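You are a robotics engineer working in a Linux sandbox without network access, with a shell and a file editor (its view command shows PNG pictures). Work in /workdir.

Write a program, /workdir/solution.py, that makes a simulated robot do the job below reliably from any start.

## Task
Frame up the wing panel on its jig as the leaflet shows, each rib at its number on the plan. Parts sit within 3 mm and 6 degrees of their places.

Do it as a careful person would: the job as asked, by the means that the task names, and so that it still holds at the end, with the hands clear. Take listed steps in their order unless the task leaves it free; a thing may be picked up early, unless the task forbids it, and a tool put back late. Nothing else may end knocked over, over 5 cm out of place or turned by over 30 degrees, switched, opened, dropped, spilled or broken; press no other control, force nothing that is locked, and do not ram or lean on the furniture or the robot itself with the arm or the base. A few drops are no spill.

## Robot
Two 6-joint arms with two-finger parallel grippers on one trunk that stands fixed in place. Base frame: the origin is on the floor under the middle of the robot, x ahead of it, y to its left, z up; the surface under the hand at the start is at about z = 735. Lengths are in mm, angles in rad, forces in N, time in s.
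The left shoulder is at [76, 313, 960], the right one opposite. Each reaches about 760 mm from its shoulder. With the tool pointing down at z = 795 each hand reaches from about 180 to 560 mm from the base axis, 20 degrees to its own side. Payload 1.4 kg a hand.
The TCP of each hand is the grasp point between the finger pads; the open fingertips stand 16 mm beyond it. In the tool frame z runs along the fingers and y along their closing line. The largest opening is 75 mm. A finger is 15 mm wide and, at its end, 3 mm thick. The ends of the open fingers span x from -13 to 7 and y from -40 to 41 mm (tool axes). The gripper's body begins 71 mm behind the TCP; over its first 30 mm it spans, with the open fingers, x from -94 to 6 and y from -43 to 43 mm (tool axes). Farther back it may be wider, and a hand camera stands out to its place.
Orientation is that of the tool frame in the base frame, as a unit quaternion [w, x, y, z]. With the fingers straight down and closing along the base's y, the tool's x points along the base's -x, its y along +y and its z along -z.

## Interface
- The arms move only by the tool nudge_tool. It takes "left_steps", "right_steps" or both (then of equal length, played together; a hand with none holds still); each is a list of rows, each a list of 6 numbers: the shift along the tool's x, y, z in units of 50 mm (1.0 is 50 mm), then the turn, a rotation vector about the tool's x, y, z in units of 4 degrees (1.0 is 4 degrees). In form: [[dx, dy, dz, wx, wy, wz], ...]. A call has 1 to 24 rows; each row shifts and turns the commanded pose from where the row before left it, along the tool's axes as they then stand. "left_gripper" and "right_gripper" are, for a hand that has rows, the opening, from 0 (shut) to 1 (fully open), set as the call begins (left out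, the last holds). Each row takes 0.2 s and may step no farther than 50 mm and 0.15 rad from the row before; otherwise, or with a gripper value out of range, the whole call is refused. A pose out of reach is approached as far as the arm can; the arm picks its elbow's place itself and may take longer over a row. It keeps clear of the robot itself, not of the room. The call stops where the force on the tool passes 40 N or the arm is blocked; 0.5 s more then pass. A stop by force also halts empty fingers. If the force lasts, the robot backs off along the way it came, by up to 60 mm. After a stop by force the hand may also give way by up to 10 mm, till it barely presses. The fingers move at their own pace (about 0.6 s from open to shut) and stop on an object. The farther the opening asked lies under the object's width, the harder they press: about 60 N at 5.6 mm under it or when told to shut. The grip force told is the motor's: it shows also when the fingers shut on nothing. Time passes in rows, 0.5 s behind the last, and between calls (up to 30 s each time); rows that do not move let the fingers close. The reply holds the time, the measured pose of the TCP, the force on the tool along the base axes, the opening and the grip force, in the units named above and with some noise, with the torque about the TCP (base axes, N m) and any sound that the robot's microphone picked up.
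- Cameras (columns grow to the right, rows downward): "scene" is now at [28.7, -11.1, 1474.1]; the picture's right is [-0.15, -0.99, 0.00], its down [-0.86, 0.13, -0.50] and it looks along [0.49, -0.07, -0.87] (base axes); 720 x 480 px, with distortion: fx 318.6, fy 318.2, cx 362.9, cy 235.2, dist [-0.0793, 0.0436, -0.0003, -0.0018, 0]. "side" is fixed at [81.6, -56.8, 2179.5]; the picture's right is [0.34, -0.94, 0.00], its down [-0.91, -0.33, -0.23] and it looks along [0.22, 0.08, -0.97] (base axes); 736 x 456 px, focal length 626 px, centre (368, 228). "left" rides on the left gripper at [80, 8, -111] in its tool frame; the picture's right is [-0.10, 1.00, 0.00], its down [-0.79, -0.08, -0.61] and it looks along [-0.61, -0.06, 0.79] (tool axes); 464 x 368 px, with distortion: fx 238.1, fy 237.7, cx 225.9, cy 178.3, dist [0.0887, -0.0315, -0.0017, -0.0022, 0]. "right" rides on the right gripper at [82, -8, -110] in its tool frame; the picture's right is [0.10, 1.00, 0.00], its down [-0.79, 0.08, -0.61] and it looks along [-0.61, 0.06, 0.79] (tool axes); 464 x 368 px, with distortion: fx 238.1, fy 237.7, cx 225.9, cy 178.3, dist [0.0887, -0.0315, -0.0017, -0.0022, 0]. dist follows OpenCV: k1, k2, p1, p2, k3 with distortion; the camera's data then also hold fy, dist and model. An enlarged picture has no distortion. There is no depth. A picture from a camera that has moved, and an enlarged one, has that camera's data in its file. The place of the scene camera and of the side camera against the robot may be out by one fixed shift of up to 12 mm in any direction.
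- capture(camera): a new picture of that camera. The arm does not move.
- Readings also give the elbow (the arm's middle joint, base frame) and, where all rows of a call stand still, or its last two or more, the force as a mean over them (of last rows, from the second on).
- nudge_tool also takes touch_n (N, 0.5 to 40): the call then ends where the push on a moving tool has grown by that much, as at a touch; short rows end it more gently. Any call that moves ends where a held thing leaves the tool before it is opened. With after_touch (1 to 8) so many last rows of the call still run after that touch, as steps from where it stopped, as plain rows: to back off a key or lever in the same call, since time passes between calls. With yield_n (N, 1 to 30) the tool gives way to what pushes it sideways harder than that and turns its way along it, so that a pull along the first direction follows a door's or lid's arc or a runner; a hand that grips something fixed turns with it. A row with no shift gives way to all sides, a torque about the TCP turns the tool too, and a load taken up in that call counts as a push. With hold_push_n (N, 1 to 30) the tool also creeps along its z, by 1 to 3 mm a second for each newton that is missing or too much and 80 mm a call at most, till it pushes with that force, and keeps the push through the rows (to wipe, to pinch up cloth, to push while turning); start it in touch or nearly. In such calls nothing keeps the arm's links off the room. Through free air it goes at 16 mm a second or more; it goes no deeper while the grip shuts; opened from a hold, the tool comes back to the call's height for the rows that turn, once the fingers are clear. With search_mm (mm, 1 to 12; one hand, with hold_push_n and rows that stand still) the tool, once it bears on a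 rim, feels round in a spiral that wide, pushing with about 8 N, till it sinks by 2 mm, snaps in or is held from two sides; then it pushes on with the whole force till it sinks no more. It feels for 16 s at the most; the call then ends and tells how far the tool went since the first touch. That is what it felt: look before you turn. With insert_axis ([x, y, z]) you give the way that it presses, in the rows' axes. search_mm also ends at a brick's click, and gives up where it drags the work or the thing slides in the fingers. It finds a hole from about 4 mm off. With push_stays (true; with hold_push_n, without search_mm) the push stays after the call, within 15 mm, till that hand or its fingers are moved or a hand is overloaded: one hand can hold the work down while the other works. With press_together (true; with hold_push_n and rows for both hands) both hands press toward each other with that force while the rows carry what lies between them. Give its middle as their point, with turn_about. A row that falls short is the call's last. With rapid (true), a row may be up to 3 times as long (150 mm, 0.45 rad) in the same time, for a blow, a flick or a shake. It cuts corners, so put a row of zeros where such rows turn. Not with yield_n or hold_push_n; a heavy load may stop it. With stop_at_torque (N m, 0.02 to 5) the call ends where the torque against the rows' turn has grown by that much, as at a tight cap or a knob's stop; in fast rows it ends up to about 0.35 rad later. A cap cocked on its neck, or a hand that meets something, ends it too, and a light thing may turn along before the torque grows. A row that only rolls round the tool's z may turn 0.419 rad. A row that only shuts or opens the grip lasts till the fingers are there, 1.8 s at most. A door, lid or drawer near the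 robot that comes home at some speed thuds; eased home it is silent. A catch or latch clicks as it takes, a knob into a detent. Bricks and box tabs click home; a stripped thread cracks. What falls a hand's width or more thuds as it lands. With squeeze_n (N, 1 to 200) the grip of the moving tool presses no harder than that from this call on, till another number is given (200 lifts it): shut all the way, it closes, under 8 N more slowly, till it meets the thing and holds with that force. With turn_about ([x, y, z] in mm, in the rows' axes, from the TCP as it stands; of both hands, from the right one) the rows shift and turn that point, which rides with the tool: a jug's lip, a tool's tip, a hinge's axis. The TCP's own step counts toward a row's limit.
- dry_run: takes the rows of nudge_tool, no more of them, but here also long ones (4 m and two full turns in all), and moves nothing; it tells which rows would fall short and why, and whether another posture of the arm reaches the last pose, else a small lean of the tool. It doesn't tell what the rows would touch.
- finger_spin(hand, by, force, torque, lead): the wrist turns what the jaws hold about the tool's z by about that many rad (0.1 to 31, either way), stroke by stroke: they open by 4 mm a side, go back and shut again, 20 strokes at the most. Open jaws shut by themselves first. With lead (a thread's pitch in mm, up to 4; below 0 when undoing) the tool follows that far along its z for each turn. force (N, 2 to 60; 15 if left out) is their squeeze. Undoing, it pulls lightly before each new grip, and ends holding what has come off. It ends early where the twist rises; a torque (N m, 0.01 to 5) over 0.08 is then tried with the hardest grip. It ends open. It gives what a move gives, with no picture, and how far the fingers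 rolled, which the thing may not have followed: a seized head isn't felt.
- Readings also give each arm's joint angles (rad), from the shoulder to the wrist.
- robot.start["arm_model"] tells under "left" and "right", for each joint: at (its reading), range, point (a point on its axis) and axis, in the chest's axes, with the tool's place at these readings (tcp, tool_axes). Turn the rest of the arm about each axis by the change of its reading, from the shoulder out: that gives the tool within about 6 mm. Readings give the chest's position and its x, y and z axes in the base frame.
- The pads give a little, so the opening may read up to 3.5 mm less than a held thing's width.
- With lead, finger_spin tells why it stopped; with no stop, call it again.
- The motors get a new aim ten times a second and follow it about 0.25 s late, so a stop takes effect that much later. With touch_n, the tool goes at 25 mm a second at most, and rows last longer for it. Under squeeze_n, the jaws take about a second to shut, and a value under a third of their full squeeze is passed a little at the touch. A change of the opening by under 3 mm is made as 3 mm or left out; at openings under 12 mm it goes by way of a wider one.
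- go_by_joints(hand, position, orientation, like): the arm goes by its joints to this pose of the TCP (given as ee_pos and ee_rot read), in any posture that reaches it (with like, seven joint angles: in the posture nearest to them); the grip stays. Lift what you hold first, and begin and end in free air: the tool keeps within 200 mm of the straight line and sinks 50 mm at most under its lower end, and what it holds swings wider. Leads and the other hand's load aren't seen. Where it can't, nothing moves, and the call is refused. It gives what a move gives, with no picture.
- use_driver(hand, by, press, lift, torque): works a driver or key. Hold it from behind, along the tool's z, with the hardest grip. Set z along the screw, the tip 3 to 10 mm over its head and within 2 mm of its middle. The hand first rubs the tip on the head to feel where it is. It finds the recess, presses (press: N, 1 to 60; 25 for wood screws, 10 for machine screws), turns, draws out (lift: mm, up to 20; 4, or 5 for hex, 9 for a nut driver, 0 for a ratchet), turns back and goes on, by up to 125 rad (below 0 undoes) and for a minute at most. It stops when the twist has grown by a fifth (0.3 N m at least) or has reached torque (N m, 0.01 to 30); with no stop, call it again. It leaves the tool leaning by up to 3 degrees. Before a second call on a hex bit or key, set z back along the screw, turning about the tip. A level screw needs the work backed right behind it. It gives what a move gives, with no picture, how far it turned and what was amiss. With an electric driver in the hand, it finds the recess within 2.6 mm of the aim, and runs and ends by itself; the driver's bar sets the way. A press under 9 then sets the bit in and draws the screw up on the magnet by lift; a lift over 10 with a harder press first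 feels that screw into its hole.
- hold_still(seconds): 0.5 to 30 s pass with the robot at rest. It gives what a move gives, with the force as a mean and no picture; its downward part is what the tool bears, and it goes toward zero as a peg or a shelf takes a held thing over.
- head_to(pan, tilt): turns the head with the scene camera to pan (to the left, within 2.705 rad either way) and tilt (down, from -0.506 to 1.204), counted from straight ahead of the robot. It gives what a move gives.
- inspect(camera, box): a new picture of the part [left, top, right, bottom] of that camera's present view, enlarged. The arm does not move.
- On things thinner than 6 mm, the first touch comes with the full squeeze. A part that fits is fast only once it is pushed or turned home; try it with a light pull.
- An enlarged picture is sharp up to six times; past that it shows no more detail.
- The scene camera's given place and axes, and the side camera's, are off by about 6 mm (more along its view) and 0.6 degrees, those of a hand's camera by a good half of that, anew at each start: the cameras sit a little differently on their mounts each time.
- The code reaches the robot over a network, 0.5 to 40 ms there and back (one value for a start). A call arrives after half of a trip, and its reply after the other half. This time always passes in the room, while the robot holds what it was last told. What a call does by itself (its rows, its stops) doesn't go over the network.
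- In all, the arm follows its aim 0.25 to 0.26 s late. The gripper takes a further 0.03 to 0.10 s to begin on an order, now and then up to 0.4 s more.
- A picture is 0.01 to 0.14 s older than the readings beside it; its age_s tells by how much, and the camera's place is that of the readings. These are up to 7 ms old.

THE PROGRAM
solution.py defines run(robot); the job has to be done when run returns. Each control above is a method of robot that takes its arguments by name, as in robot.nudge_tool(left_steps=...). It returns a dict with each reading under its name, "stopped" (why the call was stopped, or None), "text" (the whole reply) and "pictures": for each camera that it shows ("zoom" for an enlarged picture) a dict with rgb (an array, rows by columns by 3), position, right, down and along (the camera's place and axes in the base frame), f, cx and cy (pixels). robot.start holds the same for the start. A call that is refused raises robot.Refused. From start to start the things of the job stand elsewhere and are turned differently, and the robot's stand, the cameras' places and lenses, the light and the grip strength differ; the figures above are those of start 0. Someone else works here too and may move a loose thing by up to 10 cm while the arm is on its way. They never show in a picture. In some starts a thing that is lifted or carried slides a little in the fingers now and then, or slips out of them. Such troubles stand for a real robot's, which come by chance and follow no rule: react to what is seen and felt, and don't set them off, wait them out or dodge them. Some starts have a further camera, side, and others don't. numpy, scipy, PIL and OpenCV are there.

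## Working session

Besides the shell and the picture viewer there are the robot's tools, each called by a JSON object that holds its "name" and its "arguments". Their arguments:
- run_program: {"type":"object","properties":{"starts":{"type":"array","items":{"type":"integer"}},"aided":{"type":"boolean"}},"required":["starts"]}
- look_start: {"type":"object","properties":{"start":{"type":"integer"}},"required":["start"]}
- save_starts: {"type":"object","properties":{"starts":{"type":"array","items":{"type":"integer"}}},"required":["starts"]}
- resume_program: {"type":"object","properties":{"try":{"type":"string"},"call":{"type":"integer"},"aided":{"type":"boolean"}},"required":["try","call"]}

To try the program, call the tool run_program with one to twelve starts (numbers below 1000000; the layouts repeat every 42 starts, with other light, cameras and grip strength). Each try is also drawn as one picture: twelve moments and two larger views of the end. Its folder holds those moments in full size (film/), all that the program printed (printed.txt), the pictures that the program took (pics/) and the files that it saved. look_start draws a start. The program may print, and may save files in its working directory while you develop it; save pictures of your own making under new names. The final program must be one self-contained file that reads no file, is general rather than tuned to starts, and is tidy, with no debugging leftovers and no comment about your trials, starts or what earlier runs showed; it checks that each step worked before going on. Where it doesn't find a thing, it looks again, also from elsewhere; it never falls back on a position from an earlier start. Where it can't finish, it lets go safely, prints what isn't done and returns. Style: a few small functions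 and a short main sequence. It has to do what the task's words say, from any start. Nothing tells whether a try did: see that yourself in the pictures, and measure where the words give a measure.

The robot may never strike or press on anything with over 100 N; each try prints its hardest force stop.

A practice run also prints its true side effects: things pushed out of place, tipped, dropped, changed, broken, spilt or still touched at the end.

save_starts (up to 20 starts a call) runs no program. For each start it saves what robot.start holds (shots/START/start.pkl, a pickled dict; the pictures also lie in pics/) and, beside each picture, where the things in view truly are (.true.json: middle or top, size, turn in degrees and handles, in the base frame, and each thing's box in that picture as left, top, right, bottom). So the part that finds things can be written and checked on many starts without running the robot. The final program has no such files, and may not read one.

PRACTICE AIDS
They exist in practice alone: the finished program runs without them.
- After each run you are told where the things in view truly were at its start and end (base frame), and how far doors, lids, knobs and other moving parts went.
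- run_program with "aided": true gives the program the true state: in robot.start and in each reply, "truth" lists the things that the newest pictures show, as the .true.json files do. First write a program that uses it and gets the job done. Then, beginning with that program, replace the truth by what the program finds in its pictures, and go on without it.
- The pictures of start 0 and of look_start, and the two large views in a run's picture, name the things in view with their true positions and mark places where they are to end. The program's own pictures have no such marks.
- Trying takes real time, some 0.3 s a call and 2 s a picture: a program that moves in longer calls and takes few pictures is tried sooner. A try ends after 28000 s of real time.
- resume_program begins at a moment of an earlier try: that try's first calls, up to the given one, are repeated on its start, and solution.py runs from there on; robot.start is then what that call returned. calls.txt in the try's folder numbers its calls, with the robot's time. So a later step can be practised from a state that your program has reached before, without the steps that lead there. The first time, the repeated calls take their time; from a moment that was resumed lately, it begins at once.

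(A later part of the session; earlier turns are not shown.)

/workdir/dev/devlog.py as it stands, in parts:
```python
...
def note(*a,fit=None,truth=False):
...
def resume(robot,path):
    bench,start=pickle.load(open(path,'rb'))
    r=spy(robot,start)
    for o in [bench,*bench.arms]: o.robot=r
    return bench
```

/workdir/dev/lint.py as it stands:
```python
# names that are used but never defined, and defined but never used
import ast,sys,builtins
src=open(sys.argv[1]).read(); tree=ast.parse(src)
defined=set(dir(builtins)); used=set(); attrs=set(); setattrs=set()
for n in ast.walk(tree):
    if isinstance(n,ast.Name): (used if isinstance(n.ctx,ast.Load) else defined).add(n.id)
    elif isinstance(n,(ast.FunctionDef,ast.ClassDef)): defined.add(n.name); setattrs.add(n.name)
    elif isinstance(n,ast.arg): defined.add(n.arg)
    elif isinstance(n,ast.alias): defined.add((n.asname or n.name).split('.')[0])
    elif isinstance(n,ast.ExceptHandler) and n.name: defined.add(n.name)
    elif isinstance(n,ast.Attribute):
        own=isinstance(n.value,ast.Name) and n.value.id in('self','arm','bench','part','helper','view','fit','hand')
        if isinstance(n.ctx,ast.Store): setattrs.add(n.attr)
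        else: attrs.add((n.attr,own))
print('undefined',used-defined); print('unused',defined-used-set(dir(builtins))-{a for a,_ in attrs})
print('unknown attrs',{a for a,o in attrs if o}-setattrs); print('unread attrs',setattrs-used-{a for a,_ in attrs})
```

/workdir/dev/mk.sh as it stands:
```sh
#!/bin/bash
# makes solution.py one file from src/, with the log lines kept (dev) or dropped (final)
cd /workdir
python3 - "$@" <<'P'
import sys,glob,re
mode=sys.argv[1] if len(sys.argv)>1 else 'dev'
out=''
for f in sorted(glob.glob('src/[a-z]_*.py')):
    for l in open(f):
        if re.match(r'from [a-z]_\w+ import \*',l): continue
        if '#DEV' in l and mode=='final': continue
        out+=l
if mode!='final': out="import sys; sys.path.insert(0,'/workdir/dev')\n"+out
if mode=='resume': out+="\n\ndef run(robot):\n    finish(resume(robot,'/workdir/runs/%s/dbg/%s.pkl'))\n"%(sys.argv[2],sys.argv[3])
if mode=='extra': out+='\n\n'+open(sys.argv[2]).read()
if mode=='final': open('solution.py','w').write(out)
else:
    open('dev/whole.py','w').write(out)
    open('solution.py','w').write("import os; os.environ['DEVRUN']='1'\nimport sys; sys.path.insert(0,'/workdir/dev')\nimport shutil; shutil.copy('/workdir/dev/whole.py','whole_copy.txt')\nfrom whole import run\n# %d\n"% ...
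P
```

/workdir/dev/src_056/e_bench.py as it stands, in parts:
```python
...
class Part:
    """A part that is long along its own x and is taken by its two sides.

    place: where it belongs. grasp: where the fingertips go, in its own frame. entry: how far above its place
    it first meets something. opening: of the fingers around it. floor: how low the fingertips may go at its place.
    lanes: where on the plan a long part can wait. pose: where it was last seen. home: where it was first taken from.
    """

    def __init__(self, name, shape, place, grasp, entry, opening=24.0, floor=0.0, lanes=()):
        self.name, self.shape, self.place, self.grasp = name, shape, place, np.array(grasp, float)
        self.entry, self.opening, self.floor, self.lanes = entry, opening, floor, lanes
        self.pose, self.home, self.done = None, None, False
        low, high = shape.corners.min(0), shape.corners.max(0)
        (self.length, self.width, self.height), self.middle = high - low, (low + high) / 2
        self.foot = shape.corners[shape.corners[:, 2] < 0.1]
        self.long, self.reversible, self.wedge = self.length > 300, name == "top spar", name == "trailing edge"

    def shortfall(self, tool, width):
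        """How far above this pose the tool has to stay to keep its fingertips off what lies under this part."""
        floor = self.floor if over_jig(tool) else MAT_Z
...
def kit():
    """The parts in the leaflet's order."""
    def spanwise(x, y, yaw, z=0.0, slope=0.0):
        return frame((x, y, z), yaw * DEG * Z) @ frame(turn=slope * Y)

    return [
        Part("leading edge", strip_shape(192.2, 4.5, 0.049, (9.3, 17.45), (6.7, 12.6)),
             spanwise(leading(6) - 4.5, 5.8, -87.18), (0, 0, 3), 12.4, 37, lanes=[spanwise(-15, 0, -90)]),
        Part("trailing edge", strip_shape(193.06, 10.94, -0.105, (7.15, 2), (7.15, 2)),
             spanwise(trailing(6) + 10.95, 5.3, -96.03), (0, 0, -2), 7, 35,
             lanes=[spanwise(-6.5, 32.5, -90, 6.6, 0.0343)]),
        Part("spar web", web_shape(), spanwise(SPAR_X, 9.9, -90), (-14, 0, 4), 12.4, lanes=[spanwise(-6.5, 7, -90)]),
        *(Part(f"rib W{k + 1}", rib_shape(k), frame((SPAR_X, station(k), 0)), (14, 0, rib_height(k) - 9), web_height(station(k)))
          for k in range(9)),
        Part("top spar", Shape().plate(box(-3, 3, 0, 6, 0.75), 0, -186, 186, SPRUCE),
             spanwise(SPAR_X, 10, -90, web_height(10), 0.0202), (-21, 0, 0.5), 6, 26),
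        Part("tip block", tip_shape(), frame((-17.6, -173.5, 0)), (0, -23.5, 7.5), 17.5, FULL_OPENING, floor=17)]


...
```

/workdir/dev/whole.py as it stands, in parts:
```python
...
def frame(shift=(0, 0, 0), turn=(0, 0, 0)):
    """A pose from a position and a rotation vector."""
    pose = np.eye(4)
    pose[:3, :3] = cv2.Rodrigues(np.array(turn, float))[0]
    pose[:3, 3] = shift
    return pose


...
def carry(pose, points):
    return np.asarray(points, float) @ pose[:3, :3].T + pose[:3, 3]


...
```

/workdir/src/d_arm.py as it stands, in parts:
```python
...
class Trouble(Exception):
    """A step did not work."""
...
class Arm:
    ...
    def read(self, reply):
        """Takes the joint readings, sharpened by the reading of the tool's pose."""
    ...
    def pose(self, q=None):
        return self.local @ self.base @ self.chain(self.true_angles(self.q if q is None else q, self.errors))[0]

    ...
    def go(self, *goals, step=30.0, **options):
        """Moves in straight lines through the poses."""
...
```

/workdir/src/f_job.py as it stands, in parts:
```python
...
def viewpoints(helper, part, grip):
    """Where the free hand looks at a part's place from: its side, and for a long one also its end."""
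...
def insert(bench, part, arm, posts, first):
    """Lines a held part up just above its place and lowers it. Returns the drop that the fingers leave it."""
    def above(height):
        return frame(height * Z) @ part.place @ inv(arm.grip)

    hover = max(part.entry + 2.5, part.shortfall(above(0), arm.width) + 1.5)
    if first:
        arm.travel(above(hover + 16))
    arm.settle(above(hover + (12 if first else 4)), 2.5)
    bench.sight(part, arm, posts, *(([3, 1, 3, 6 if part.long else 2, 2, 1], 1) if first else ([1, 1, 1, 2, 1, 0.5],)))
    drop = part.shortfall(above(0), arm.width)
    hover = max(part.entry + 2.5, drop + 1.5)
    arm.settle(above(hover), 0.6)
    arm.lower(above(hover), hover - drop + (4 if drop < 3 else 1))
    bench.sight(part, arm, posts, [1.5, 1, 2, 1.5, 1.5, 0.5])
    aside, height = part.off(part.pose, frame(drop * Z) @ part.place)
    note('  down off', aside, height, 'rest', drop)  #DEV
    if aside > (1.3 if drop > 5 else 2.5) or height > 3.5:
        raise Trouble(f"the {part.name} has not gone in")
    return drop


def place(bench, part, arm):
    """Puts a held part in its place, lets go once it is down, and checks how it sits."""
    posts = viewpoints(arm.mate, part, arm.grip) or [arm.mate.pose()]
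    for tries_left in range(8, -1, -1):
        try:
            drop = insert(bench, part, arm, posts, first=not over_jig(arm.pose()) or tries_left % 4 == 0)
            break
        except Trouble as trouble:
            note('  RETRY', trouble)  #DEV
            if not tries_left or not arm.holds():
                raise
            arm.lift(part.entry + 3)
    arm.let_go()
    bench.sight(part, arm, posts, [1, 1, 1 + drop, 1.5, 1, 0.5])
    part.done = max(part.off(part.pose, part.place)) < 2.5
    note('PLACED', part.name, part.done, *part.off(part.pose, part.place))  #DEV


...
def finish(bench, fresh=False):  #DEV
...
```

```bash
cd /workdir; python3 - <<'P'
import re
p='src/f_job.py'; s=open(p).read()
old='''    note('  down off', aside, height, 'rest', drop)  #DEV
    if aside > (1.3 if drop > 5 else 2.5) or height > 3.5:
'''
new='''    along = abs(carry(inv(part.place), part.pose[:3, 3])[0])
    note('  down off', aside, height, 'rest', drop, 'along', along)  #DEV
    if aside > (1.3 if drop > 5 else 2.5) or height > 3.5 or along > part.slack:
'''
assert old in s
s=s.replace(old,new); open(p,'w').write(s)
p='src/e_bench.py'; s=open(p).read()
old='''    lanes: where on the plan a long part can wait. pose: where it was last seen. home: where it was first taken from.
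    """

    def __init__(self, name, shape, place, grasp, entry, opening=24.0, floor=0.0, lanes=()):
        self.name, self.shape, self.place, self.grasp = name, shape, place, np.array(grasp, float)
        self.entry, self.opening, self.floor, self.lanes = entry, opening, floor, lanes
'''
new='''    lanes: where on the plan a long part can wait. slack: how far off along its length it may be let go.
    pose: where it was last seen. home: where it was first taken from.
    """

    def __init__(self, name, shape, place, grasp, entry, opening=24.0, floor=0.0, lanes=(), slack=2.5):
        self.name, self.shape, self.place, self.grasp = name, shape, place, np.array(grasp, float)
        self.entry, self.opening, self.floor, self.lanes, self.slack = entry, opening, floor, lanes, slack
'''
assert old in s
s=s.replace(old,new)
old='''(-21, 0, 0.5), 6, 26),'''
new='''(-21, 0, 0.5), 6, 26, slack=1.2),'''
assert old in s
s=s.replace(old,new); open(p,'w').write(s)
P
sed -n 1,200p dev/devlog.py | grep -n "def resume" -A40; ls runs/056_start145/dbg | grep pkl; grep checkpoint runs/056_start145/log.txt | tail -3;  grep checkpoint runs/056_start150/log.txt | tail -3
```

```text
59:def resume(robot,path):
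60-    bench,start=pickle.load(open(path,'rb'))
61-    r=spy(robot,start)
62-    for o in [bench,*bench.arms]: o.robot=r
63-    return bench
f1.pkl
f10.pkl
f100.pkl
f101.pkl
f102.pkl
f103.pkl
f104.pkl
f105.pkl
f106.pkl
f107.pkl
f108.pkl
f109.pkl
f11.pkl
f110.pkl
f111.pkl
f112.pkl
f113.pkl
f114.pkl
f115.pkl
f116.pkl
f117.pkl
f118.pkl
f119.pkl
f12.pkl
f120.pkl
f121.pkl
f122.pkl
f123.pkl
f124.pkl
f125.pkl
f126.pkl
f127.pkl
f128.pkl
f129.pkl
f13.pkl
f130.pkl
f131.pkl
f132.pkl
f133.pkl
f134.pkl
f135.pkl
f136.pkl
f137.pkl
f138.pkl
f139.pkl
f14.pkl
f140.pkl
f141.pkl
f142.pkl
f143.pkl
f144.pkl
f145.pkl
f146.pkl
f147.pkl
f148.pkl
f149.pkl
f15.pkl
f150.pkl
f151.pkl
f152.pkl
f153.pkl
f154.pkl
f155.pkl
f156.pkl
f157.pkl
f158.pkl
f159.pkl
f16.pkl
f160.pkl
f161.pkl
f162.pkl
f163.pkl
f164.pkl
f165.pkl
f166.pkl
f167.pkl
f168.pkl
f169.pkl
f17.pkl
f170.pkl
f171.pkl
f172.pkl
f173.pkl
f174.pkl
f175.pkl
f176.pkl
f177.pkl
f178.pkl
f179.pkl
f18.pkl
f180.pkl
f181.pkl
f182.pkl
f183.pkl
f184.pkl
f185.pkl
f186.pkl
f187.pkl
f188.pkl
f189.pkl
f19.pkl
f190.pkl
f191.pkl
f192.pkl
f193.pkl
f194.pkl
f195.pkl
f196.pkl
f197.pkl
f198.pkl
f199.pkl
f2.pkl
f20.pkl
f200.pkl
f201.pkl
f202.pkl
f203.pkl
f204.pkl
f205.pkl
f206.pkl
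f207.pkl
f208.pkl
f209.pkl
f21.pkl
f210.pkl
f211.pkl
f212.pkl
f213.pkl
f22.pkl
f23.pkl
f24.pkl
f25.pkl
f26.pkl
f27.pkl
f28.pkl
f29.pkl
f3.pkl
f30.pkl
f31.pkl
f32.pkl
f33.pkl
f34.pkl
f35.pkl
f36.pkl
f37.pkl
f38.pkl
f39.pkl
f4.pkl
f40.pkl
f41.pkl
f42.pkl
f43.pkl
f44.pkl
f45.pkl
f46.pkl
f47.pkl
f48.pkl
f49.pkl
f5.pkl
f50.pkl
f51.pkl
f52.pkl
f53.pkl
f54.pkl
f55.pkl
f56.pkl
f57.pkl
f58.pkl
f59.pkl
f6.pkl
f60.pkl
f61.pkl
f62.pkl
f63.pkl
f64.pkl
f65.pkl
f66.pkl
f67.pkl
f68.pkl
f69.pkl
f7.pkl
f70.pkl
f71.pkl
f72.pkl
f73.pkl
f74.pkl
f75.pkl
f76.pkl
f77.pkl
f78.pkl
f79.pkl
f8.pkl
f80.pkl
f81.pkl
f82.pkl
f83.pkl
f84.pkl
f85.pkl
f86.pkl
f87.pkl
f88.pkl
f89.pkl
f9.pkl
f90.pkl
f91.pkl
f92.pkl
f93.pkl
f94.pkl
f95.pkl
f96.pkl
f97.pkl
f98.pkl
f99.pkl
leading_edge.pkl
rib_W1.pkl
rib_W2.pkl
rib_W3.pkl
rib_W4.pkl
rib_W5.pkl
rib_W6.pkl
rib_W7.pkl
rib_W8.pkl
rib_W9.pkl
spar_web.pkl
tip_block.pkl
top_spar.pkl
trailing_edge.pkl
== checkpoint rib W9 calls 491 robot time 1135.3 real 1688 cpu 103
== checkpoint top spar calls 538 robot time 1252.7 real 1838 cpu 111
== checkpoint tip block calls 575 robot time 1337.4 real 1997 cpu 118
== checkpoint rib W9 calls 438 robot time 984.7 real 1522 cpu 99
== checkpoint top spar calls 481 robot time 1089.1 real 1661 cpu 106
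== checkpoint tip block calls 522 robot time 1187.0 real 1798 cpu 113
```

```bash
cd /workdir; cat > dev/x_spar.py <<'P'
def run(robot):
    bench = resume(robot, '/workdir/runs/056_start145/dbg/top_spar.pkl')
    for p in bench.parts: p.slack = 2.5
    spar = bench.parts[-2]
    spar.slack = -1
    global insert
    old = insert
    count = [0]
    def counted(*a, **k):
        count[0] += 1
        if count[0] > 10: spar.slack = 1.2
        return old(*a, **k)
    insert = counted
    finish(bench)
P
dev/mk.sh extra dev/x_spar.py; cat solution.py
```

```text
import os; os.environ['DEVRUN']='1'
import sys; sys.path.insert(0,'/workdir/dev')
import shutil; shutil.copy('/workdir/dev/whole.py','whole_copy.txt')
from whole import run
# 78707
```

{"name": "resume_program", "arguments": {"try": "056_start145", "call": 538, "aided": true}}

```text
start 145: the program ran to its end; ended at 1890 s after 312 calls; force stops 0; side effects: none; picture: runs/057_start145/film.png
truly, at the start (base frame, mm): wing jig middle [443.0, -70.0, 761.0], turned -90.0 degrees; leading edge strip middle [630.0, -64.0, 767.0], turned -93.0 degrees; trailing edge strip middle [584.0, -64.0, 762.0], turned -84.0 degrees; slotted spar web middle [309.0, -60.0, 756.0], turned -90.0 degrees; numbered rib middle [411.0, -415.0, 759.0], turned -180.0 degrees; numbered rib middle [411.0, 282.0, 759.0], turned 180.0 degrees; numbered rib middle [523.0, -412.0, 758.0], turned 180.0 degrees; numbered rib middle [523.0, 284.0, 758.0], turned 180.0 degrees; numbered rib middle [355.0, -410.0, 758.0], turned -180.0 degrees; numbered rib middle [355.0, 287.0, 757.0], turned -180.0 degrees; numbered rib middle [467.0, -407.0, 757.0], turned 180.0 degrees; numbered rib middle [467.0,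 289.0, 756.0], turned 180.0 degrees; numbered rib middle [579.0, 290.0, 756.0], turned 180.0 degrees; top spar middle [277.0, -70.0, 762.0], turned -90.0 degrees; wing tip block middle [586.0, -384.0, 753.0], turned -4.0 degrees; green project board middle [455.0, -70.0, 747.0], turned -90.0 degrees
truly, at the end (base frame, mm): wing jig middle [443.0, -69.0, 761.0], turned -90.0 degrees; leading edge strip middle [362.0, -64.0, 771.0], turned -90.0 degrees; trailing edge strip middle [504.0, -64.0, 766.0], turned -90.0 degrees; slotted spar web middle [408.0, -59.0, 772.0], turned -90.0 degrees; numbered rib middle [435.0, 121.0, 775.0], turned -90.0 degrees; numbered rib middle [434.0, 76.0, 775.0], turned -90.0 degrees; numbered rib middle [433.0, 31.0, 774.0], turned -90.0 degrees; numbered rib middle [431.0, -14.0, 774.0], turned -90.0 degrees; numbered rib middle [430.0, -59.0, 774.0], turned -90.0 degrees; numbered rib middle [429.0, -104.0, 773.0], turned -90.0 degrees; numbered rib middle [427.0, -149.0, 773.0], turned -90.0 degrees; numbered rib middle [426.0, -194.0, 772.0], turned -90.0 degrees; numbered rib middle [425.0, -239.0, 772.0], turned -90.0 degrees; top spar middle [408.0, -59.0, 781.0], turned -90.0 degrees; wing tip block middle [424.0, -266.0, 769.0], turned -90.0 degrees; carbon arm middle [199.0, 634.0, 952.0], turned 3.0 degrees
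top spar: the top spar has not gone in
Not done: nothing
```

```bash
cd /workdir; grep -E "^plan|  at |down off|RETRY|PLACED|PRINT" runs/057_start145/log.txt | cut -c1-170
```

```text
plan top spar 0.00 right [-21.1    0.    16.57   7.85  -0.   179.84] [-34.5   10.    15.05   0.91   0.91 -90.  ] 
  at [-1.11 -2.89 20.94 -0.14  0.49  0.31] true [-36.   8.  38. -90.   1.]
  at [ 0.32  1.37  0.29 -0.06 -0.4  -0.2 ] true [-35.  11.  18. -90.   1.]
  down off 1.38 0.48 rest 0 along 1.37 
  RETRY the top spar has not gone in 
  at [ 0.84 -0.83 11.86  0.38 -0.48  0.45] true [-35.  10.  30. -90.   1.]
  at [ 0.97  2.28  1.13 -0.09 -0.22 -0.13] true [-34.  12.  18. -90.   1.]
  down off 2.29 1.42 rest 0 along 2.31 
  RETRY the top spar has not gone in 
  at [-0.73 -0.47 12.37  0.31  0.44  0.31] true [-36.  10.  30. -90.   1.]
  at [ 0.8   1.47  0.52 -0.06 -0.4   0.01] true [-34.  11.  18. -90.   1.]
  down off 1.48 0.73 rest 0 along 1.48 
  RETRY the top spar has not gone in 
  at [-1.11  1.48 11.87  0.19  0.43  0.11] true [-37.  12.  29. -90.   1.]
  at [ 0.56  1.    0.09  0.03 -0.13 -0.06] true [-35.  11.  18. -90.   1.]
  down off 1.00 0.18 rest 0 along 1.00 
  RETRY the top spar has not gone in 
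  at [-0.81 -0.44 19.68  0.44  0.2   0.22] true [-36.  11.  38. -90.   1.]
  at [ 0.81  2.2   0.41  0.09 -0.79 -0.01] true [-34.  12.  18. -90.   2.]
  down off 2.20 0.72 rest 0 along 2.20 
  RETRY the top spar has not gone in 
  at [-0.42 -0.89 11.8   0.2  -0.04  0.06] true [-36.  10.  30. -90.   1.]
  at [ 0.61  1.36  0.4   0.02 -0.2  -0.  ] true [-34.  11.  18. -90.   1.]
  down off 1.36 0.47 rest 0 along 1.37 
  RETRY the top spar has not gone in 
  at [-1.5  -1.76 10.4  -0.11  0.1   0.23] true [-37.   9.  28. -90.   1.]
  at [ 0.71  2.07  0.4   0.04 -0.28 -0.04] true [-34.  12.  18. -90.   1.]
  down off 2.08 0.52 rest 0 along 2.08 
  RETRY the top spar has not gone in 
  at [-0.81  0.32 12.48  0.24  0.24  0.11] true [-36.  11.  30. -90.   1.]
  at [ 0.32  1.04  0.13  0.11 -0.7  -0.01] true [-35.  11.  18. -90.   1.]
  down off 1.05 0.50 rest 0 along 1.05 
  RETRY the top spar has not gone in 
  at [-2.2  -2.23 19.22 -0.03  0.86 -0.08] true [-37.   9.  37. -90.   1.]
  at [ 0.47  1.79  0.14  0.14 -1.03 -0.01] true [-35.  11.  18. -90.   1.]
  down off 1.80 0.62 rest 0 along 1.80 
  RETRY the top spar has not gone in 
PRINT top spar: the top spar has not gone in
plan top spar 1.12 right [-21.1    0.    16.57   7.85  -0.   179.84] [-34.5   10.    15.05   0.91   0.91 -90.  ] 
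  at [-1.02 -2.46 21.43 -0.41  0.16 -0.35] true [-37.   9.  39. -90.   1.]
  at [ 0.71  1.24  0.47 -0.04 -0.33 -0.03] true [-34.  11.  18. -90.   1.]
  down off 1.24 0.60 rest 0 along 1.25 
  RETRY the top spar has not gone in 
  at [-0.47  0.19 12.63  0.22  0.51  0.29] true [-36.  11.  30. -90.   1.]
  at [ 0.63  0.99  0.31  0.08 -0.49 -0.05] true [-35.  11.  18. -90.   1.]
  down off 0.99 0.60 rest 0 along 0.99 
  at [ 0.76  0.51  0.15 -0.   -0.76 -0.19] true [-35.  11.  18. -90.   1.]
PLACED top spar True 1.31 0.19 
plan tip block 87.16 right [ -2.53 -22.58  20.34  -2.62 -14.85 -19.89] [-163.02 -286.62  -16.      0.      0.     90.01] 
plan tip block 0.00 right [  0.1  -23.5   23.57   0.    -5.     0.  ] [ -17.6 -173.5    0.     0.     0.     0. ] 
  at [ 0.85  1.63 34.01  0.14  0.21  0.58] true [ -18. -196.   39.  -90.    0.]
  at [ 0.78 -0.96 10.18 -0.07  0.03 -0.49] true [ -18. -198.   16.  -91.    0.]
  down off 1.35 1.68 rest 11.84 along 0.78 
  RETRY the tip block has not gone in 
  at [ 0.28 -1.07 24.52 -0.26  0.13 -0.23] true [ -18. -198.   31.  -90.    0.]
  at [ 0.02 -0.4  11.    0.21 -0.04 -0.22] true [ -19. -197.   17.  -90.    0.]
  down off 0.58 0.75 rest 11.57 along 0.02 
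  at [-0.38  0.17 -0.35  0.03  0.21  0.27] true [ -19. -197.    6.  -90.    0.]
PLACED tip block True 0.39 0.53 
PRINT Not done: nothing
```

```bash
cd /workdir; python3 - <<'P'
p='src/f_job.py'; s=open(p).read()
old=s[s.index("    along = abs(carry(inv(part.place)"):s.index("    return drop\n")]
new='''    along = carry(inv(part.place), part.pose[:3, 3])[0]
    note('  down off', aside, height, 'rest', drop, 'along', along, 'drift', part.drift)  #DEV
    if height < 3.5 and abs(along) > part.slack:
        part.drift += 0.7 * along
        raise Trouble(f"the {part.name} has slid along its length")
    if aside > (1.3 if drop > 5 else 2.5) or height > 3.5:
        raise Trouble(f"the {part.name} has not gone in")
'''
s=s.replace(old,new)
old="        return frame(height * Z) @ part.place @ inv(arm.grip)\n"
assert old in s
s=s.replace(old,"        return frame(height * Z) @ part.place @ frame(-part.drift * X) @ inv(arm.grip)\n")
old="    posts = viewpoints(arm.mate, part, arm.grip) or [arm.mate.pose()]\n"
assert old in s
s=s.replace(old,"    posts, part.drift = viewpoints(arm.mate, part, arm.grip) or [arm.mate.pose()], 0.0\n")
open(p,'w').write(s)
p='src/e_bench.py'; s=open(p).read()
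s=s.replace("lanes=(), slack=2.5):","lanes=(), slack=np.inf):")
old='''    pose: where it was last seen. home: where it was first taken from.
'''
new='''    pose: where it was last seen. home: where it was first taken from. drift: how far it slides as it is pressed down.
'''
assert old in s
s=s.replace(old,new)
old="        self.pose, self.home, self.done = None, None, False\n"
assert old in s
s=s.replace(old,"        self.pose, self.home, self.drift, self.done = None, None, 0.0, False\n")
open(p,'w').write(s)
P
sed -n '/^def insert/,/^def move/p' src/f_job.py
cat > dev/x_spar.py <<'P'
def run(robot):
    bench = resume(robot, '/workdir/runs/056_start145/dbg/top_spar.pkl')
    for p in bench.parts: p.slack, p.drift = np.inf, 0.0
    spar = bench.parts[-2]
    spar.slack = 1.2
    finish(bench)
P
dev/mk.sh extra dev/x_spar.py
```

```text
def insert(bench, part, arm, posts, first):
    """Lines a held part up just above its place and lowers it. Returns the drop that the fingers leave it."""
    def above(height):
        return frame(height * Z) @ part.place @ frame(-part.drift * X) @ inv(arm.grip)

    hover = max(part.entry + 2.5, part.shortfall(above(0), arm.width) + 1.5)
    if first:
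        arm.travel(above(hover + 16))
    arm.settle(above(hover + (12 if first else 4)), 2.5)
    bench.sight(part, arm, posts, *(([3, 1, 3, 6 if part.long else 2, 2, 1], 1) if first else ([1, 1, 1, 2, 1, 0.5],)))
    drop = part.shortfall(above(0), arm.width)
    hover = max(part.entry + 2.5, drop + 1.5)
    arm.settle(above(hover), 0.6)
    arm.lower(above(hover), hover - drop + (4 if drop < 3 else 1))
    bench.sight(part, arm, posts, [1.5, 1, 2, 1.5, 1.5, 0.5])
    aside, height = part.off(part.pose, frame(drop * Z) @ part.place)
    along = carry(inv(part.place), part.pose[:3, 3])[0]
    note('  down off', aside, height, 'rest', drop, 'along', along, 'drift', part.drift)  #DEV
    if height < 3.5 and abs(along) > part.slack:
        part.drift += 0.7 * along
        raise Trouble(f"the {part.name} has slid along its length")
    if aside > (1.3 if drop > 5 else 2.5) or height > 3.5:
        raise Trouble(f"the {part.name} has not gone in")
    return drop


def place(bench, part, arm):
    """Puts a held part in its place, lets go once it is down, and checks how it sits."""
    posts, part.drift = viewpoints(arm.mate, part, arm.grip) or [arm.mate.pose()], 0.0
    for tries_left in range(8, -1, -1):
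        try:
            drop = insert(bench, part, arm, posts, first=not over_jig(arm.pose()) or tries_left % 4 == 0)
            break
        except Trouble as trouble:
            note('  RETRY', trouble)  #DEV
            if not tries_left or not arm.holds():
                raise
            arm.lift(part.entry + 3)
    arm.let_go()
    bench.sight(part, arm, posts, [1, 1, 1 + drop, 1.5, 1, 0.5])
    part.done = max(part.off(part.pose, part.place)) < 2.5
    note('PLACED', part.name, part.done, *part.off(part.pose, part.place))  #DEV


def move(bench, part, whim):
```

{"name": "resume_program", "arguments": {"try": "056_start145", "call": 538, "aided": true}}

```text
start 145: the program ran to its end; ended at 1465 s after 89 calls; force stops 0; side effects: none; picture: runs/058_start145/film.png
truly, at the start (base frame, mm): wing jig middle [443.0, -70.0, 761.0], turned -90.0 degrees; leading edge strip middle [630.0, -64.0, 767.0], turned -93.0 degrees; trailing edge strip middle [584.0, -64.0, 762.0], turned -84.0 degrees; slotted spar web middle [309.0, -60.0, 756.0], turned -90.0 degrees; numbered rib middle [411.0, -415.0, 759.0], turned -180.0 degrees; numbered rib middle [411.0, 282.0, 759.0], turned 180.0 degrees; numbered rib middle [523.0, -412.0, 758.0], turned 180.0 degrees; numbered rib middle [523.0, 284.0, 758.0], turned 180.0 degrees; numbered rib middle [355.0, -410.0, 758.0], turned -180.0 degrees; numbered rib middle [355.0, 287.0, 757.0], turned -180.0 degrees; numbered rib middle [467.0, -407.0, 757.0], turned 180.0 degrees; numbered rib middle [467.0, 289.0, 756.0], turned 180.0 degrees; numbered rib middle [579.0, 290.0, 756.0], turned 180.0 degrees; top spar middle [277.0, -70.0, 762.0], turned -90.0 degrees; wing tip block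 middle [586.0, -384.0, 753.0], turned -4.0 degrees; green project board middle [455.0, -70.0, 747.0], turned -90.0 degrees
truly, at the end (base frame, mm): wing jig middle [443.0, -70.0, 761.0], turned -90.0 degrees; leading edge strip middle [362.0, -64.0, 771.0], turned -90.0 degrees; trailing edge strip middle [504.0, -64.0, 766.0], turned -90.0 degrees; slotted spar web middle [408.0, -60.0, 772.0], turned -90.0 degrees; numbered rib middle [435.0, 121.0, 775.0], turned -90.0 degrees; numbered rib middle [434.0, 75.0, 775.0], turned -90.0 degrees; numbered rib middle [433.0, 30.0, 774.0], turned -90.0 degrees; numbered rib middle [432.0, -15.0, 774.0], turned -90.0 degrees; numbered rib middle [430.0, -60.0, 774.0], turned -90.0 degrees; numbered rib middle [429.0, -105.0, 773.0], turned -90.0 degrees; numbered rib middle [428.0, -150.0, 773.0], turned -90.0 degrees; numbered rib middle [427.0, -195.0, 772.0], turned -90.0 degrees; numbered rib middle [425.0, -240.0, 772.0], turned -90.0 degrees; top spar middle [409.0, -59.0, 781.0], turned -90.0 degrees; wing tip block middle [424.0, -267.0, 769.0], turned -90.0 degrees; carbon arm middle [199.0, 634.0, 952.0], turned 3.0 degrees
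Not done: nothing
```

```bash
cd /workdir; grep -E "^plan|  at |down off|RETRY|PLACED|PRINT" runs/058_start145/log.txt | cut -c1-170; cp -r src dev/src_058; dev/mk.sh final; python3 dev/lint.py solution.py; wc -l solution.py; cp solution.py dev/final_059.py
```

```text
plan top spar 0.00 right [-21.1    0.    16.57   7.85  -0.   179.84] [-34.5   10.    15.05   0.91   0.91 -90.  ] 
  at [-0.51 -2.48 21.5  -0.27  1.71  0.32] true [-36.   8.  38. -90.   1.]
  at [ 1.03  0.64  0.43 -0.03 -1.63 -0.13] true [-34.  11.  18. -90.   2.]
  down off 1.34 0.60 rest 0 along -0.65 drift 0.00 
  at [ 0.98  0.58  0.56 -0.14  1.34 -0.07] true [-34.  11.  18. -90.   1.]
PLACED top spar True 1.30 1.09 
plan tip block 87.18 right [ -2.53 -22.58  20.34  -2.62 -14.85 -19.89] [-163.16 -287.59  -16.      0.      0.     90.01] 
plan tip block 0.00 right [  0.1  -23.5   23.57   0.    -5.     0.  ] [ -17.6 -173.5    0.     0.     0.     0. ] 
  at [ 1.8  -0.31 32.38 -0.14  0.03  0.02] true [ -17. -197.   38.  -90.    0.]
  at [ 0.91 -0.14  9.78  0.09 -0.27 -0.1 ] true [ -17. -197.   16.  -90.    0.]
  down off 0.91 0.85 rest 10.38 along 0.91 drift 0.00 
  at [-0.3  -0.05 -0.37  0.01  0.29 -0.13] true [ -19. -197.    6.  -90.    0.]
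PLACED tip block True 0.40 0.60 
PRINT Not done: nothing
undefined set()
unused {'_', '__init__', 'run'}
unknown attrs set()
unread attrs {'__init__', 'run'}
1351 solution.py
```

```bash
cd /workdir; sed -n 1,20p solution.py; echo ...; sed -n '/^# -* vision/,/^# -* the arms/p' solution.py | head -300; grep -n "^# --" solution.py; tail -30 solution.py
```

```text
import copy
import itertools
from contextlib import suppress

import cv2
import numpy as np
from numpy.linalg import inv, norm
from scipy.ndimage import gaussian_filter1d
from scipy.optimize import least_squares, linear_sum_assignment
from scipy.spatial.transform import Rotation

# ---------------------------------------------------------------- geometry (mm, rad)

DEG = np.pi / 180
X, Y, Z = np.eye(3)


def frame(shift=(0, 0, 0), turn=(0, 0, 0)):
    """A pose from a position and a rotation vector."""
    pose = np.eye(4)
...
12:# ---------------------------------------------------------------- geometry (mm, rad)
51:# ---------------------------------------------------------------- shapes of the kit
227:# ---------------------------------------------------------------- fitting shapes to pictures
501:# ---------------------------------------------------------------- the arms
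766:# ---------------------------------------------------------------- the kit and the bench
1073:# ---------------------------------------------------------------- planning a move
1182:# ---------------------------------------------------------------- picking and placing
        try:
            bench.robot.head_to(pan=pan, tilt=1.05)
            bench.survey()
            for arm in bench.arms:
                bench.calibrate(arm)
            return
        except Trouble as trouble:
            print(trouble)
    raise Trouble("the bench is not as the leaflet shows")


def withdraw(bench):
    """Leaves both hands empty and clear of the work."""
    with suppress(Trouble, bench.robot.Refused):
        empty_hands(bench)
    for arm in bench.arms:
        with suppress(Trouble, bench.robot.Refused):
            arm.park()


def run(robot):
    bench = Bench(robot)
    try:
        prepare(bench)
        for part in bench.parts:
            build(bench, part)
    except (Trouble, robot.Refused) as trouble:
        print(trouble)
    withdraw(bench)
    print("Not done:", ", ".join(part.name for part in bench.parts if not part.done) or "nothing")
```

```bash
cd /workdir; sed -n 227,500p solution.py; grep -nE "DEV|note\(|truth|start [0-9]|trial" solution.py
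```

```text
# ---------------------------------------------------------------- fitting shapes to pictures

LINE = 3
RANDOM = np.random.default_rng(0)


def camera_pose(picture):
    return from_axes(picture["position"], [picture[k] for k in ("right", "down", "along")])


def enlarged(robot, camera, pose, points):
    """A new picture, from the camera at this pose, that just takes in these points (or everything)."""
    points = np.array([[-9, -9, 1], [9, 9, 1.]]) if points is None else carry(inv(pose), points)
    told = robot.start["pictures"][camera]
    size = np.array(told["rgb"].shape[1::-1])
    uv = np.clip(points[:, :2] / np.maximum(points[:, 2:], 1) * told["f"] + (told["cx"], told["cy"]), 0, size)
    half = size / 2 * np.clip((np.ptp(uv, axis=0) / size).max(), 0.2, 1)
    middle = np.clip((uv.min(0) + uv.max(0)) / 2, half, size - half)
    area = np.clip(np.r_[middle - half, middle + half], 0, np.r_[size, size])
    return robot.inspect(camera=camera, box=area.tolist())["pictures"]["zoom"]


def moved(move, things):
    return [(shape, move @ pose) for shape, pose in things]


def padded(points, margin):
    """The points, each moved by the margin along every axis, either way."""
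    return (np.reshape(points, (-1, 1, 3)) + margin * np.r_[np.eye(3), -np.eye(3)]).reshape(-1, 3)


class View:
    """An undistorted picture, the pose of its camera, and the hands that may hide things in it."""

    def __init__(self, picture, pose):
        self.rgb, self.pose, self.hands = picture["rgb"].astype(np.float32), pose, []
        self.f, self.centre = picture["f"], np.array([picture["cx"], picture["cy"]]) - 0.5
        self.size = np.array(self.rgb.shape[1::-1])

    def project(self, points):
        p = carry(inv(self.pose), points)
        return p[..., :2] / np.maximum(p[..., 2:], 1) * self.f + self.centre

    def on_plane(self, uv, height):
        """The points at this height that are seen at these pixels."""
        rays = np.insert((uv - self.centre) / self.f, 2, 1, -1) @ self.pose[:3, :3].T
        return self.pose[:3, 3] + rays * (height - self.pose[2, 3]) / rays[..., 2:]

    def around(self, points, margin):
        """The part of this view around these points."""
        uv, part = self.project(points), copy.copy(self)
        low = np.clip(uv.min(0) - margin, 0, self.size - 16).astype(int)
        high = np.clip(uv.max(0) + margin, low + 16, self.size).astype(int)
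        part.rgb, part.centre, part.size = self.rgb[low[1]:high[1], low[0]:high[0]], self.centre - low, high - low
        return part

    def inside(self, uv, margin):
        return ((uv > margin) & (uv < self.size - 1 - margin)).all(-1)

    def motion(self, points, pivot):
        """How the points move in the picture with each shift and turn about the pivot."""
        axes = pivot[:3, :3].T
        moves = np.concatenate([np.broadcast_to(axes, (len(points), 3, 3)),
                                np.cross(axes, (points - pivot[:3, 3])[:, None])], 1)
        return (self.project(points[:, None] + 1e-4 * moves) - self.project(points)[:, None]) * 1e4


def tones(rgb):
    r, g, b = np.moveaxis(np.log(np.maximum(rgb, 0) + 10), -1, 0)
    return np.stack([(r + g) / 2, r - b, g - r], -1)


def clip_near(face):
    if face[:, 2].min() > 15:
        return face
    kept = []
    for a, b in zip(np.roll(face, 1, 0), face):
        if (a[2] > 15) != (b[2] > 15):
            kept.append(a + (b - a) * (15 - a[2]) / (b[2] - a[2]))
        if b[2] > 15:
            kept.append(b)
    return np.array(kept)


def render(view, things):
    """The number of the face seen at each pixel, counted through all things; -1 where there is none."""
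    seen, nearness = np.full(view.size[::-1], -1), np.zeros(view.size[::-1], np.float32)
    u, v = (((np.arange(n) - c) / view.f).astype(np.float32) for n, c in zip(view.size, view.centre))
    first = 0
    for shape, pose in things:
        local = inv(view.pose) @ pose
        points = carry(local, np.concatenate(shape.faces))
        starts = np.cumsum([0] + [len(f) for f in shape.faces])
        normals = shape.normals @ local[:3, :3].T
        reach = (normals * points[starts[:-1]]).sum(1)
        beyond = np.c_[points[:, :2] < points[:, 2:] * (u[0], v[0]), points[:, :2] > points[:, 2:] * (u[-1], v[-1])]
        for k in np.flatnonzero((reach < -1e-3) & ~np.logical_and.reduceat(beyond, starts[:-1]).any(1)):
            face = clip_near(points[starts[k]:starts[k + 1]])
            if len(face) < 3:
                continue
            uv = face[:, :2] / face[:, 2:] * view.f + view.centre
            (u0, v0), (u1, v1) = np.maximum(uv.min(0), 0).astype(int), np.minimum(uv.max(0) + 2, view.size).astype(int)
            if u0 < u1 and v0 < v1:
                mask = cv2.fillPoly(np.zeros((v1 - v0, u1 - u0), np.uint8),
                                    [np.round((uv - (u0, v0)) * 16).astype(np.int32)], 1, shift=4)
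                a, b, c = (normals[k] / reach[k]).astype(np.float32)
                near = a * u[u0:u1] + (b * v[v0:v1, None] + c)
                front = (mask > 0) & (near > nearness[v0:v1, u0:u1])
                nearness[v0:v1, u0:u1][front], seen[v0:v1, u0:u1][front] = near[front], first + k
        first += len(shape.faces)
    return seen


def features(view, things, others):
    """Visible edge and line points of the things, as rows of: point, picture normal, tone, weight."""
    seen = render(view, things + others)
    starts = np.cumsum([0] + [len(shape.faces) for shape, _ in things + others])
    patch = np.concatenate([s.patch + k for (s, _), k in zip(things + others, starts)] + [[-1]])
    normals = np.concatenate([s.normals @ pose[:3, :3].T for s, pose in things + others] + [[Z]])
    looks = np.concatenate([s.looks for s, _ in things + others] + [[UNKNOWN]])
    looks[:, 0] += 0.9 * (np.maximum(normals[:, 2], 0) - 1)
    rows = [np.zeros((0, 7))]
    for (shape, pose), first in zip(things, starts):
        for marks in (shape.edges, shape.lines):
            points = carry(pose, marks[:, :3])
            uv = view.project(points)
            across = unit(view.project(points + 0.1 * marks[:, 3:6] @ pose[:3, :3].T) - uv)[:, ::-1] * (1, -1)
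            keep = view.inside(uv, 6) & ((points - view.pose[:3, 3]) @ view.pose[:3, 2] > 20)
            marks, points, uv, across = marks[keep], points[keep], uv[keep], across[keep]
            at = np.round(uv[:, None] + across[:, None] * np.array([-3.5, -1.6, 1.6, 3.5])[:, None]).astype(int)
            beside = seen[at[..., 1], at[..., 0]]
            if marks.shape[1] == 6:
                tone, weight = np.full(len(uv), LINE), 2.0 * (np.abs(looks[beside] - PAPER) < 0.05).all((1, 2))
            else:
                own = marks[:, 6:].astype(int) + first
                facing = (normals[own] * (view.pose[:3, 3] - points)[:, None]).sum(2) > 0
                shown = (patch[beside[:, 1:3], None] == patch[own][:, None]).any(1) & facing
                bare = (beside >= first) & (beside < first + len(shape.faces))
                outline = (facing.sum(1) == 1) & (shown.any(1) | (bare[:, 1] != bare[:, 2]))
                crease = shown.all(1) & (patch[own[:, 0]] != patch[own[:, 1]])
                step = np.nan_to_num(looks[beside[:, 2]] - looks[beside[:, 1]]) * (0.4, 1, 0.9)
                tone = np.abs(step).argmax(1)
                step = step[np.arange(len(tone)), tone]
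                clean = (np.abs(looks[beside[:, ::2]] - looks[beside[:, 1::2]]) < 0.25).all((1, 2))
                weight = (outline | crease) * (np.abs(step) > 0.15) * np.where(clean, 1, 0.2)
                across = across * np.sign(step)[:, None]
            rows.append(np.c_[points, across, tone, weight][weight > 0])
    return np.concatenate(rows)


def candidates(view, rows, reach):
    """For each feature the offsets along its normal where the picture has such an edge, and their weights."""
    uv, across, tone = view.project(rows[:, :3]), rows[:, 3:5], rows[:, 5].astype(int)
    steps = np.arange(-reach - 4, reach + 4.1, 0.5)
    profile = 0
    for slide in (-2.25, -0.75, 0.75, 2.25):
        at = (uv + slide * across[:, ::-1] * (1, -1))[:, None] + steps[:, None] * across[:, None]
        profile += cv2.remap(view.rgb, at.astype(np.float32), None, cv2.INTER_CUBIC, None, cv2.BORDER_REPLICATE) / 4
    toned = tones(gaussian_filter1d(profile, 1.2, 1))
    rise = (toned[:, 10:-2] - toned[:, 2:-10])[np.arange(len(uv)), :, tone % LINE]
    sharp = norm(gaussian_filter1d(profile, 1.6, 1, order=1), axis=2)[:, 6:-6]
    left, middle, right = toned[:, :-12, 0], toned[:, 6:-6, 0], toned[:, 12:, 0]
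    line = (tone == LINE)[:, None]
    peak = np.where(line, (left + right) / 2 - middle, sharp)
    strength = np.where(line, (np.minimum(left, right) - middle - 0.008) / 0.05, np.minimum(rise / 0.15, sharp / 2.5) - 0.2)
    a, b, c = peak[:, :-2], peak[:, 1:-1], peak[:, 2:]
    top = (b > a) & (b >= c)
    offset = steps[7:-7] + 0.25 * (a - c) / np.where(top, a - 2 * b + c, 1e9)
    weight = np.clip(strength[:, 1:-1], 0, 1) * top
    weight *= np.sqrt(np.abs(b) / (np.abs(b * (weight > 0)).max(1, keepdims=True) + 1e-9))
    best = np.argsort(-weight, 1)[:, :3]
    return np.take_along_axis(offset, best, 1), np.take_along_axis(weight, best, 1)


def edge_maps(view, kinds):
    """Half-size maps of how much each place looks like a feature of a kind (tone and one of 16 directions)."""
    toned = tones(cv2.GaussianBlur(view.rgb, (0, 0), 0.9))
    slopes = [cv2.resize(cv2.Sobel(toned, -1, *d), None, fx=0.5, fy=0.5, interpolation=cv2.INTER_AREA) for d in ((1, 0), (0, 1))]
    light, maps = np.ascontiguousarray(toned[..., 0]), []
    for tone, turn in (divmod(kind, 16) for kind in kinds):
        c, s = np.cos(turn * np.pi / 8), np.sin(turn * np.pi / 8)
        if tone == LINE:
            sides = [np.roll(light, (round(k * s), round(k * c)), (0, 1)) for k in (-3, 3)]
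            strength = cv2.resize(np.maximum(np.minimum(*sides) - light, 0), slopes[0].shape[1::-1], interpolation=cv2.INTER_AREA) / 0.04
        else:
            du, dv = slopes[0][..., tone], slopes[1][..., tone]
            strength = (c * du + s * dv - 1.2 * np.abs(s * du - c * dv)) / (0.6, 0.35, 0.3)[tone]
        maps.append(np.clip(strength - 0.2, 0, 1).astype(np.float32))
    return maps


def search(views, found, pivot, spread):
    """The likeliest shift and turn about the pivot, in units of the spread, from coarse to fine."""
    flow = np.concatenate([v.motion(r[:, :3], pivot) for v, r in zip(views, found)]) * spread[:, None]
    rows = np.concatenate(found)
    slope = np.einsum("nkj,nj->nk", flow, rows[:, 3:5])
    lever = ((slope @ inv(slope.T @ slope / len(rows) + 4 * np.eye(6))) * slope).sum(1) * np.sqrt(rows[:, 6]) + 1e-9
    chosen = np.searchsorted(np.cumsum(lever), (np.arange(300) + 0.5) / 300 * lever.sum())
    flow, rows = flow[chosen], rows[chosen]
    source = np.repeat(np.arange(len(views)), [len(r) for r in found])[chosen]
    kind = rows[:, 5].astype(int) * 16 + np.round(np.arctan2(rows[:, 4], rows[:, 3]) * 8 / np.pi).astype(int) % 16
    pairs, layer = np.unique(np.c_[source, kind], axis=0, return_inverse=True)
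    maps = sum((edge_maps(v, pairs[pairs[:, 0] == k, 1]) for k, v in enumerate(views)), [])
    uv = np.concatenate([v.project(r[:, :3]) for v, r in zip(views, found)])[chosen]
    metric = np.einsum("nkj,nlj->kl", flow, flow) / len(flow)
    height, width = np.max([m.shape for m in maps], 0) + 2
    blur, best, scatter = max(np.sqrt(np.trace(metric)) / 5, 1.5), np.zeros((1, 6)), np.eye(6) * 1.3
    while blur > 1.2:
        stack = np.zeros((len(maps), height, width), np.float32)
        for k, m in enumerate(maps):
            soft = cv2.GaussianBlur(m, (0, 0), blur / 2)
            soft = (soft - 0.6 * cv2.blur(soft, (int(3 * blur) | 1,) * 2)) * blur
            stack[k, 1:m.shape[0] + 1, 1:m.shape[1] + 1] = np.minimum(soft, 1)
        for count in (4000, 1500):
            trial = np.r_[best, best[RANDOM.integers(len(best), size=count)] + RANDOM.normal(size=(count, 6)) @ scatter.T]
            at = [np.clip((uv[:, j] + trial @ flow[..., j].T) / 2 + 1.25, 0, n - 1).astype(int) for j, n in enumerate((width, height))]
            score = stack[layer.ravel(), at[1], at[0]].mean(1) - 0.002 * (trial ** 2).sum(1)
            best = trial[np.argsort(-score)[:25]]
            scatter = np.linalg.cholesky(inv(2 * np.eye(6) + metric / (0.6 * blur) ** 2))
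        blur /= 1.8
    return best[0]


class Fit:
    """Moves things about a pivot, within a spread along its axes, till their edges lie on the pictures'.

    move: the change of their poses. support: the share of their edges that was found.
    """

    def __init__(self, views, things, others, pivot, spread):
        spread = np.array(spread, float) * (1, 1, 1, DEG, DEG, DEG)
        self.move, self.support = np.eye(4), 0.0
        state, corners = np.zeros(6), np.concatenate([carry(pose, shape.corners) for shape, pose in things])
        views = [v.around(padded(corners, 3 * spread[:3].max()), 30) for v in views]
        views = [v for v in views if v.size.min() > 20]
        for reach in (None, 6, 3):
            here = pivot @ frame(*(state * spread).reshape(2, 3))
            found = [features(v, moved(self.move, things), others + v.hands) for v in views]
            used = [(v, r) for v, r in zip(views, found) if len(r) > 3]
            if sum(len(r) for _, r in used) < 15:
                self.support = 0.0
                return
            if reach:
                state = self.refine(used, here, spread, state, reach)
            else:
                state = search(*zip(*used), here, spread)
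            self.move = pivot @ frame(*(state * spread).reshape(2, 3)) @ inv(pivot)

    def refine(self, used, pivot, spread, start, reach):
        rows = np.concatenate([r for _, r in used])
        slope = np.concatenate([np.einsum("nkj,nj->nk", v.motion(r[:, :3], pivot), r[:, 3:5]) for v, r in used]) * spread
        offset, strength = (np.concatenate(c) for c in zip(*(candidates(v, r, reach) for v, r in used)))
        step = np.zeros(6)
        for width in np.geomspace(reach / 2, reach / 4, 8):
            belief = strength * np.exp(-0.5 * ((offset - (slope @ step)[:, None]) / width) ** 2)
            belief /= belief.sum(1, keepdims=True) + 0.1
            weight = belief * rows[:, 6:]
            knowledge = slope.T @ (slope * weight.sum(1, keepdims=True)) + np.eye(6)
            step = np.linalg.solve(knowledge, slope.T @ (weight * offset).sum(1) - start)
        total = slope.T @ (slope * rows[:, 6:]) + np.eye(6)
        lever = ((slope @ inv(total)) * slope).sum(1) * rows[:, 6]
        self.support = lever @ belief.sum(1) / lever.sum()
        return start + step


def track(views, things, others, pivot, spread, enough=0.7):
    """A fit that also searches much farther off, unless it has found enough nearby."""
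    near = Fit(views, things, others, pivot, spread)
    if near.support > enough:
        return near
    rough = Fit(views, things, others, pivot, np.multiply(spread, 4))
    far = Fit(views, moved(rough.move, things), others, rough.move @ pivot, spread)
    far.move = far.move @ rough.move
    return far if far.support > near.support + 0.1 else near
441:            trial = np.r_[best, best[RANDOM.integers(len(best), size=count)] + RANDOM.normal(size=(count, 6)) @ scatter.T]
442:            at = [np.clip((uv[:, j] + trial @ flow[..., j].T) / 2 + 1.25, 0, n - 1).astype(int) for j, n in enumerate((width, height))]
443:            score = stack[layer.ravel(), at[1], at[0]].mean(1) - 0.002 * (trial ** 2).sum(1)
444:            best = trial[np.argsort(-score)[:25]]
```

```bash
cd /workdir; sed -i 's/\btrial\b/guesses/g' src/c_vision.py; head -3 src/a_geo.py; sed -i '1i """Frames up the wing panel on its jig: both edges, the spar web, ribs W1 to W9, the top spar and the tip block.\n\nThe parts are found by fitting their shapes to pictures. One hand brings a part while the other one watches from the side.\n"""' src/a_geo.py; dev/mk.sh final; head -8 solution.py; python3 dev/lint.py solution.py; sed -n 440,452p solution.py; python3 -c "import ast;ast.parse(open('solution.py').read())"; cp solution.py dev/final_059.py; rm -r dev/src_058; cp -r src dev/src_059
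```

```text
import copy
import itertools
from contextlib import suppress
"""Frames up the wing panel on its jig: both edges, the spar web, ribs W1 to W9, the top spar and the tip block.

The parts are found by fitting their shapes to pictures. One hand brings a part while the other one watches from the side.
"""
import copy
import itertools
from contextlib import suppress

undefined set()
unused {'__init__', 'run', '_'}
unknown attrs set()
unread attrs {'__init__', 'run'}
        for k, m in enumerate(maps):
            soft = cv2.GaussianBlur(m, (0, 0), blur / 2)
            soft = (soft - 0.6 * cv2.blur(soft, (int(3 * blur) | 1,) * 2)) * blur
            stack[k, 1:m.shape[0] + 1, 1:m.shape[1] + 1] = np.minimum(soft, 1)
        for count in (4000, 1500):
            guesses = np.r_[best, best[RANDOM.integers(len(best), size=count)] + RANDOM.normal(size=(count, 6)) @ scatter.T]
            at = [np.clip((uv[:, j] + guesses @ flow[..., j].T) / 2 + 1.25, 0, n - 1).astype(int) for j, n in enumerate((width, height))]
            score = stack[layer.ravel(), at[1], at[0]].mean(1) - 0.002 * (guesses ** 2).sum(1)
            best = guesses[np.argsort(-score)[:25]]
            scatter = np.linalg.cholesky(inv(2 * np.eye(6) + metric / (0.6 * blur) ** 2))
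        blur /= 1.8
    return best[0]
```

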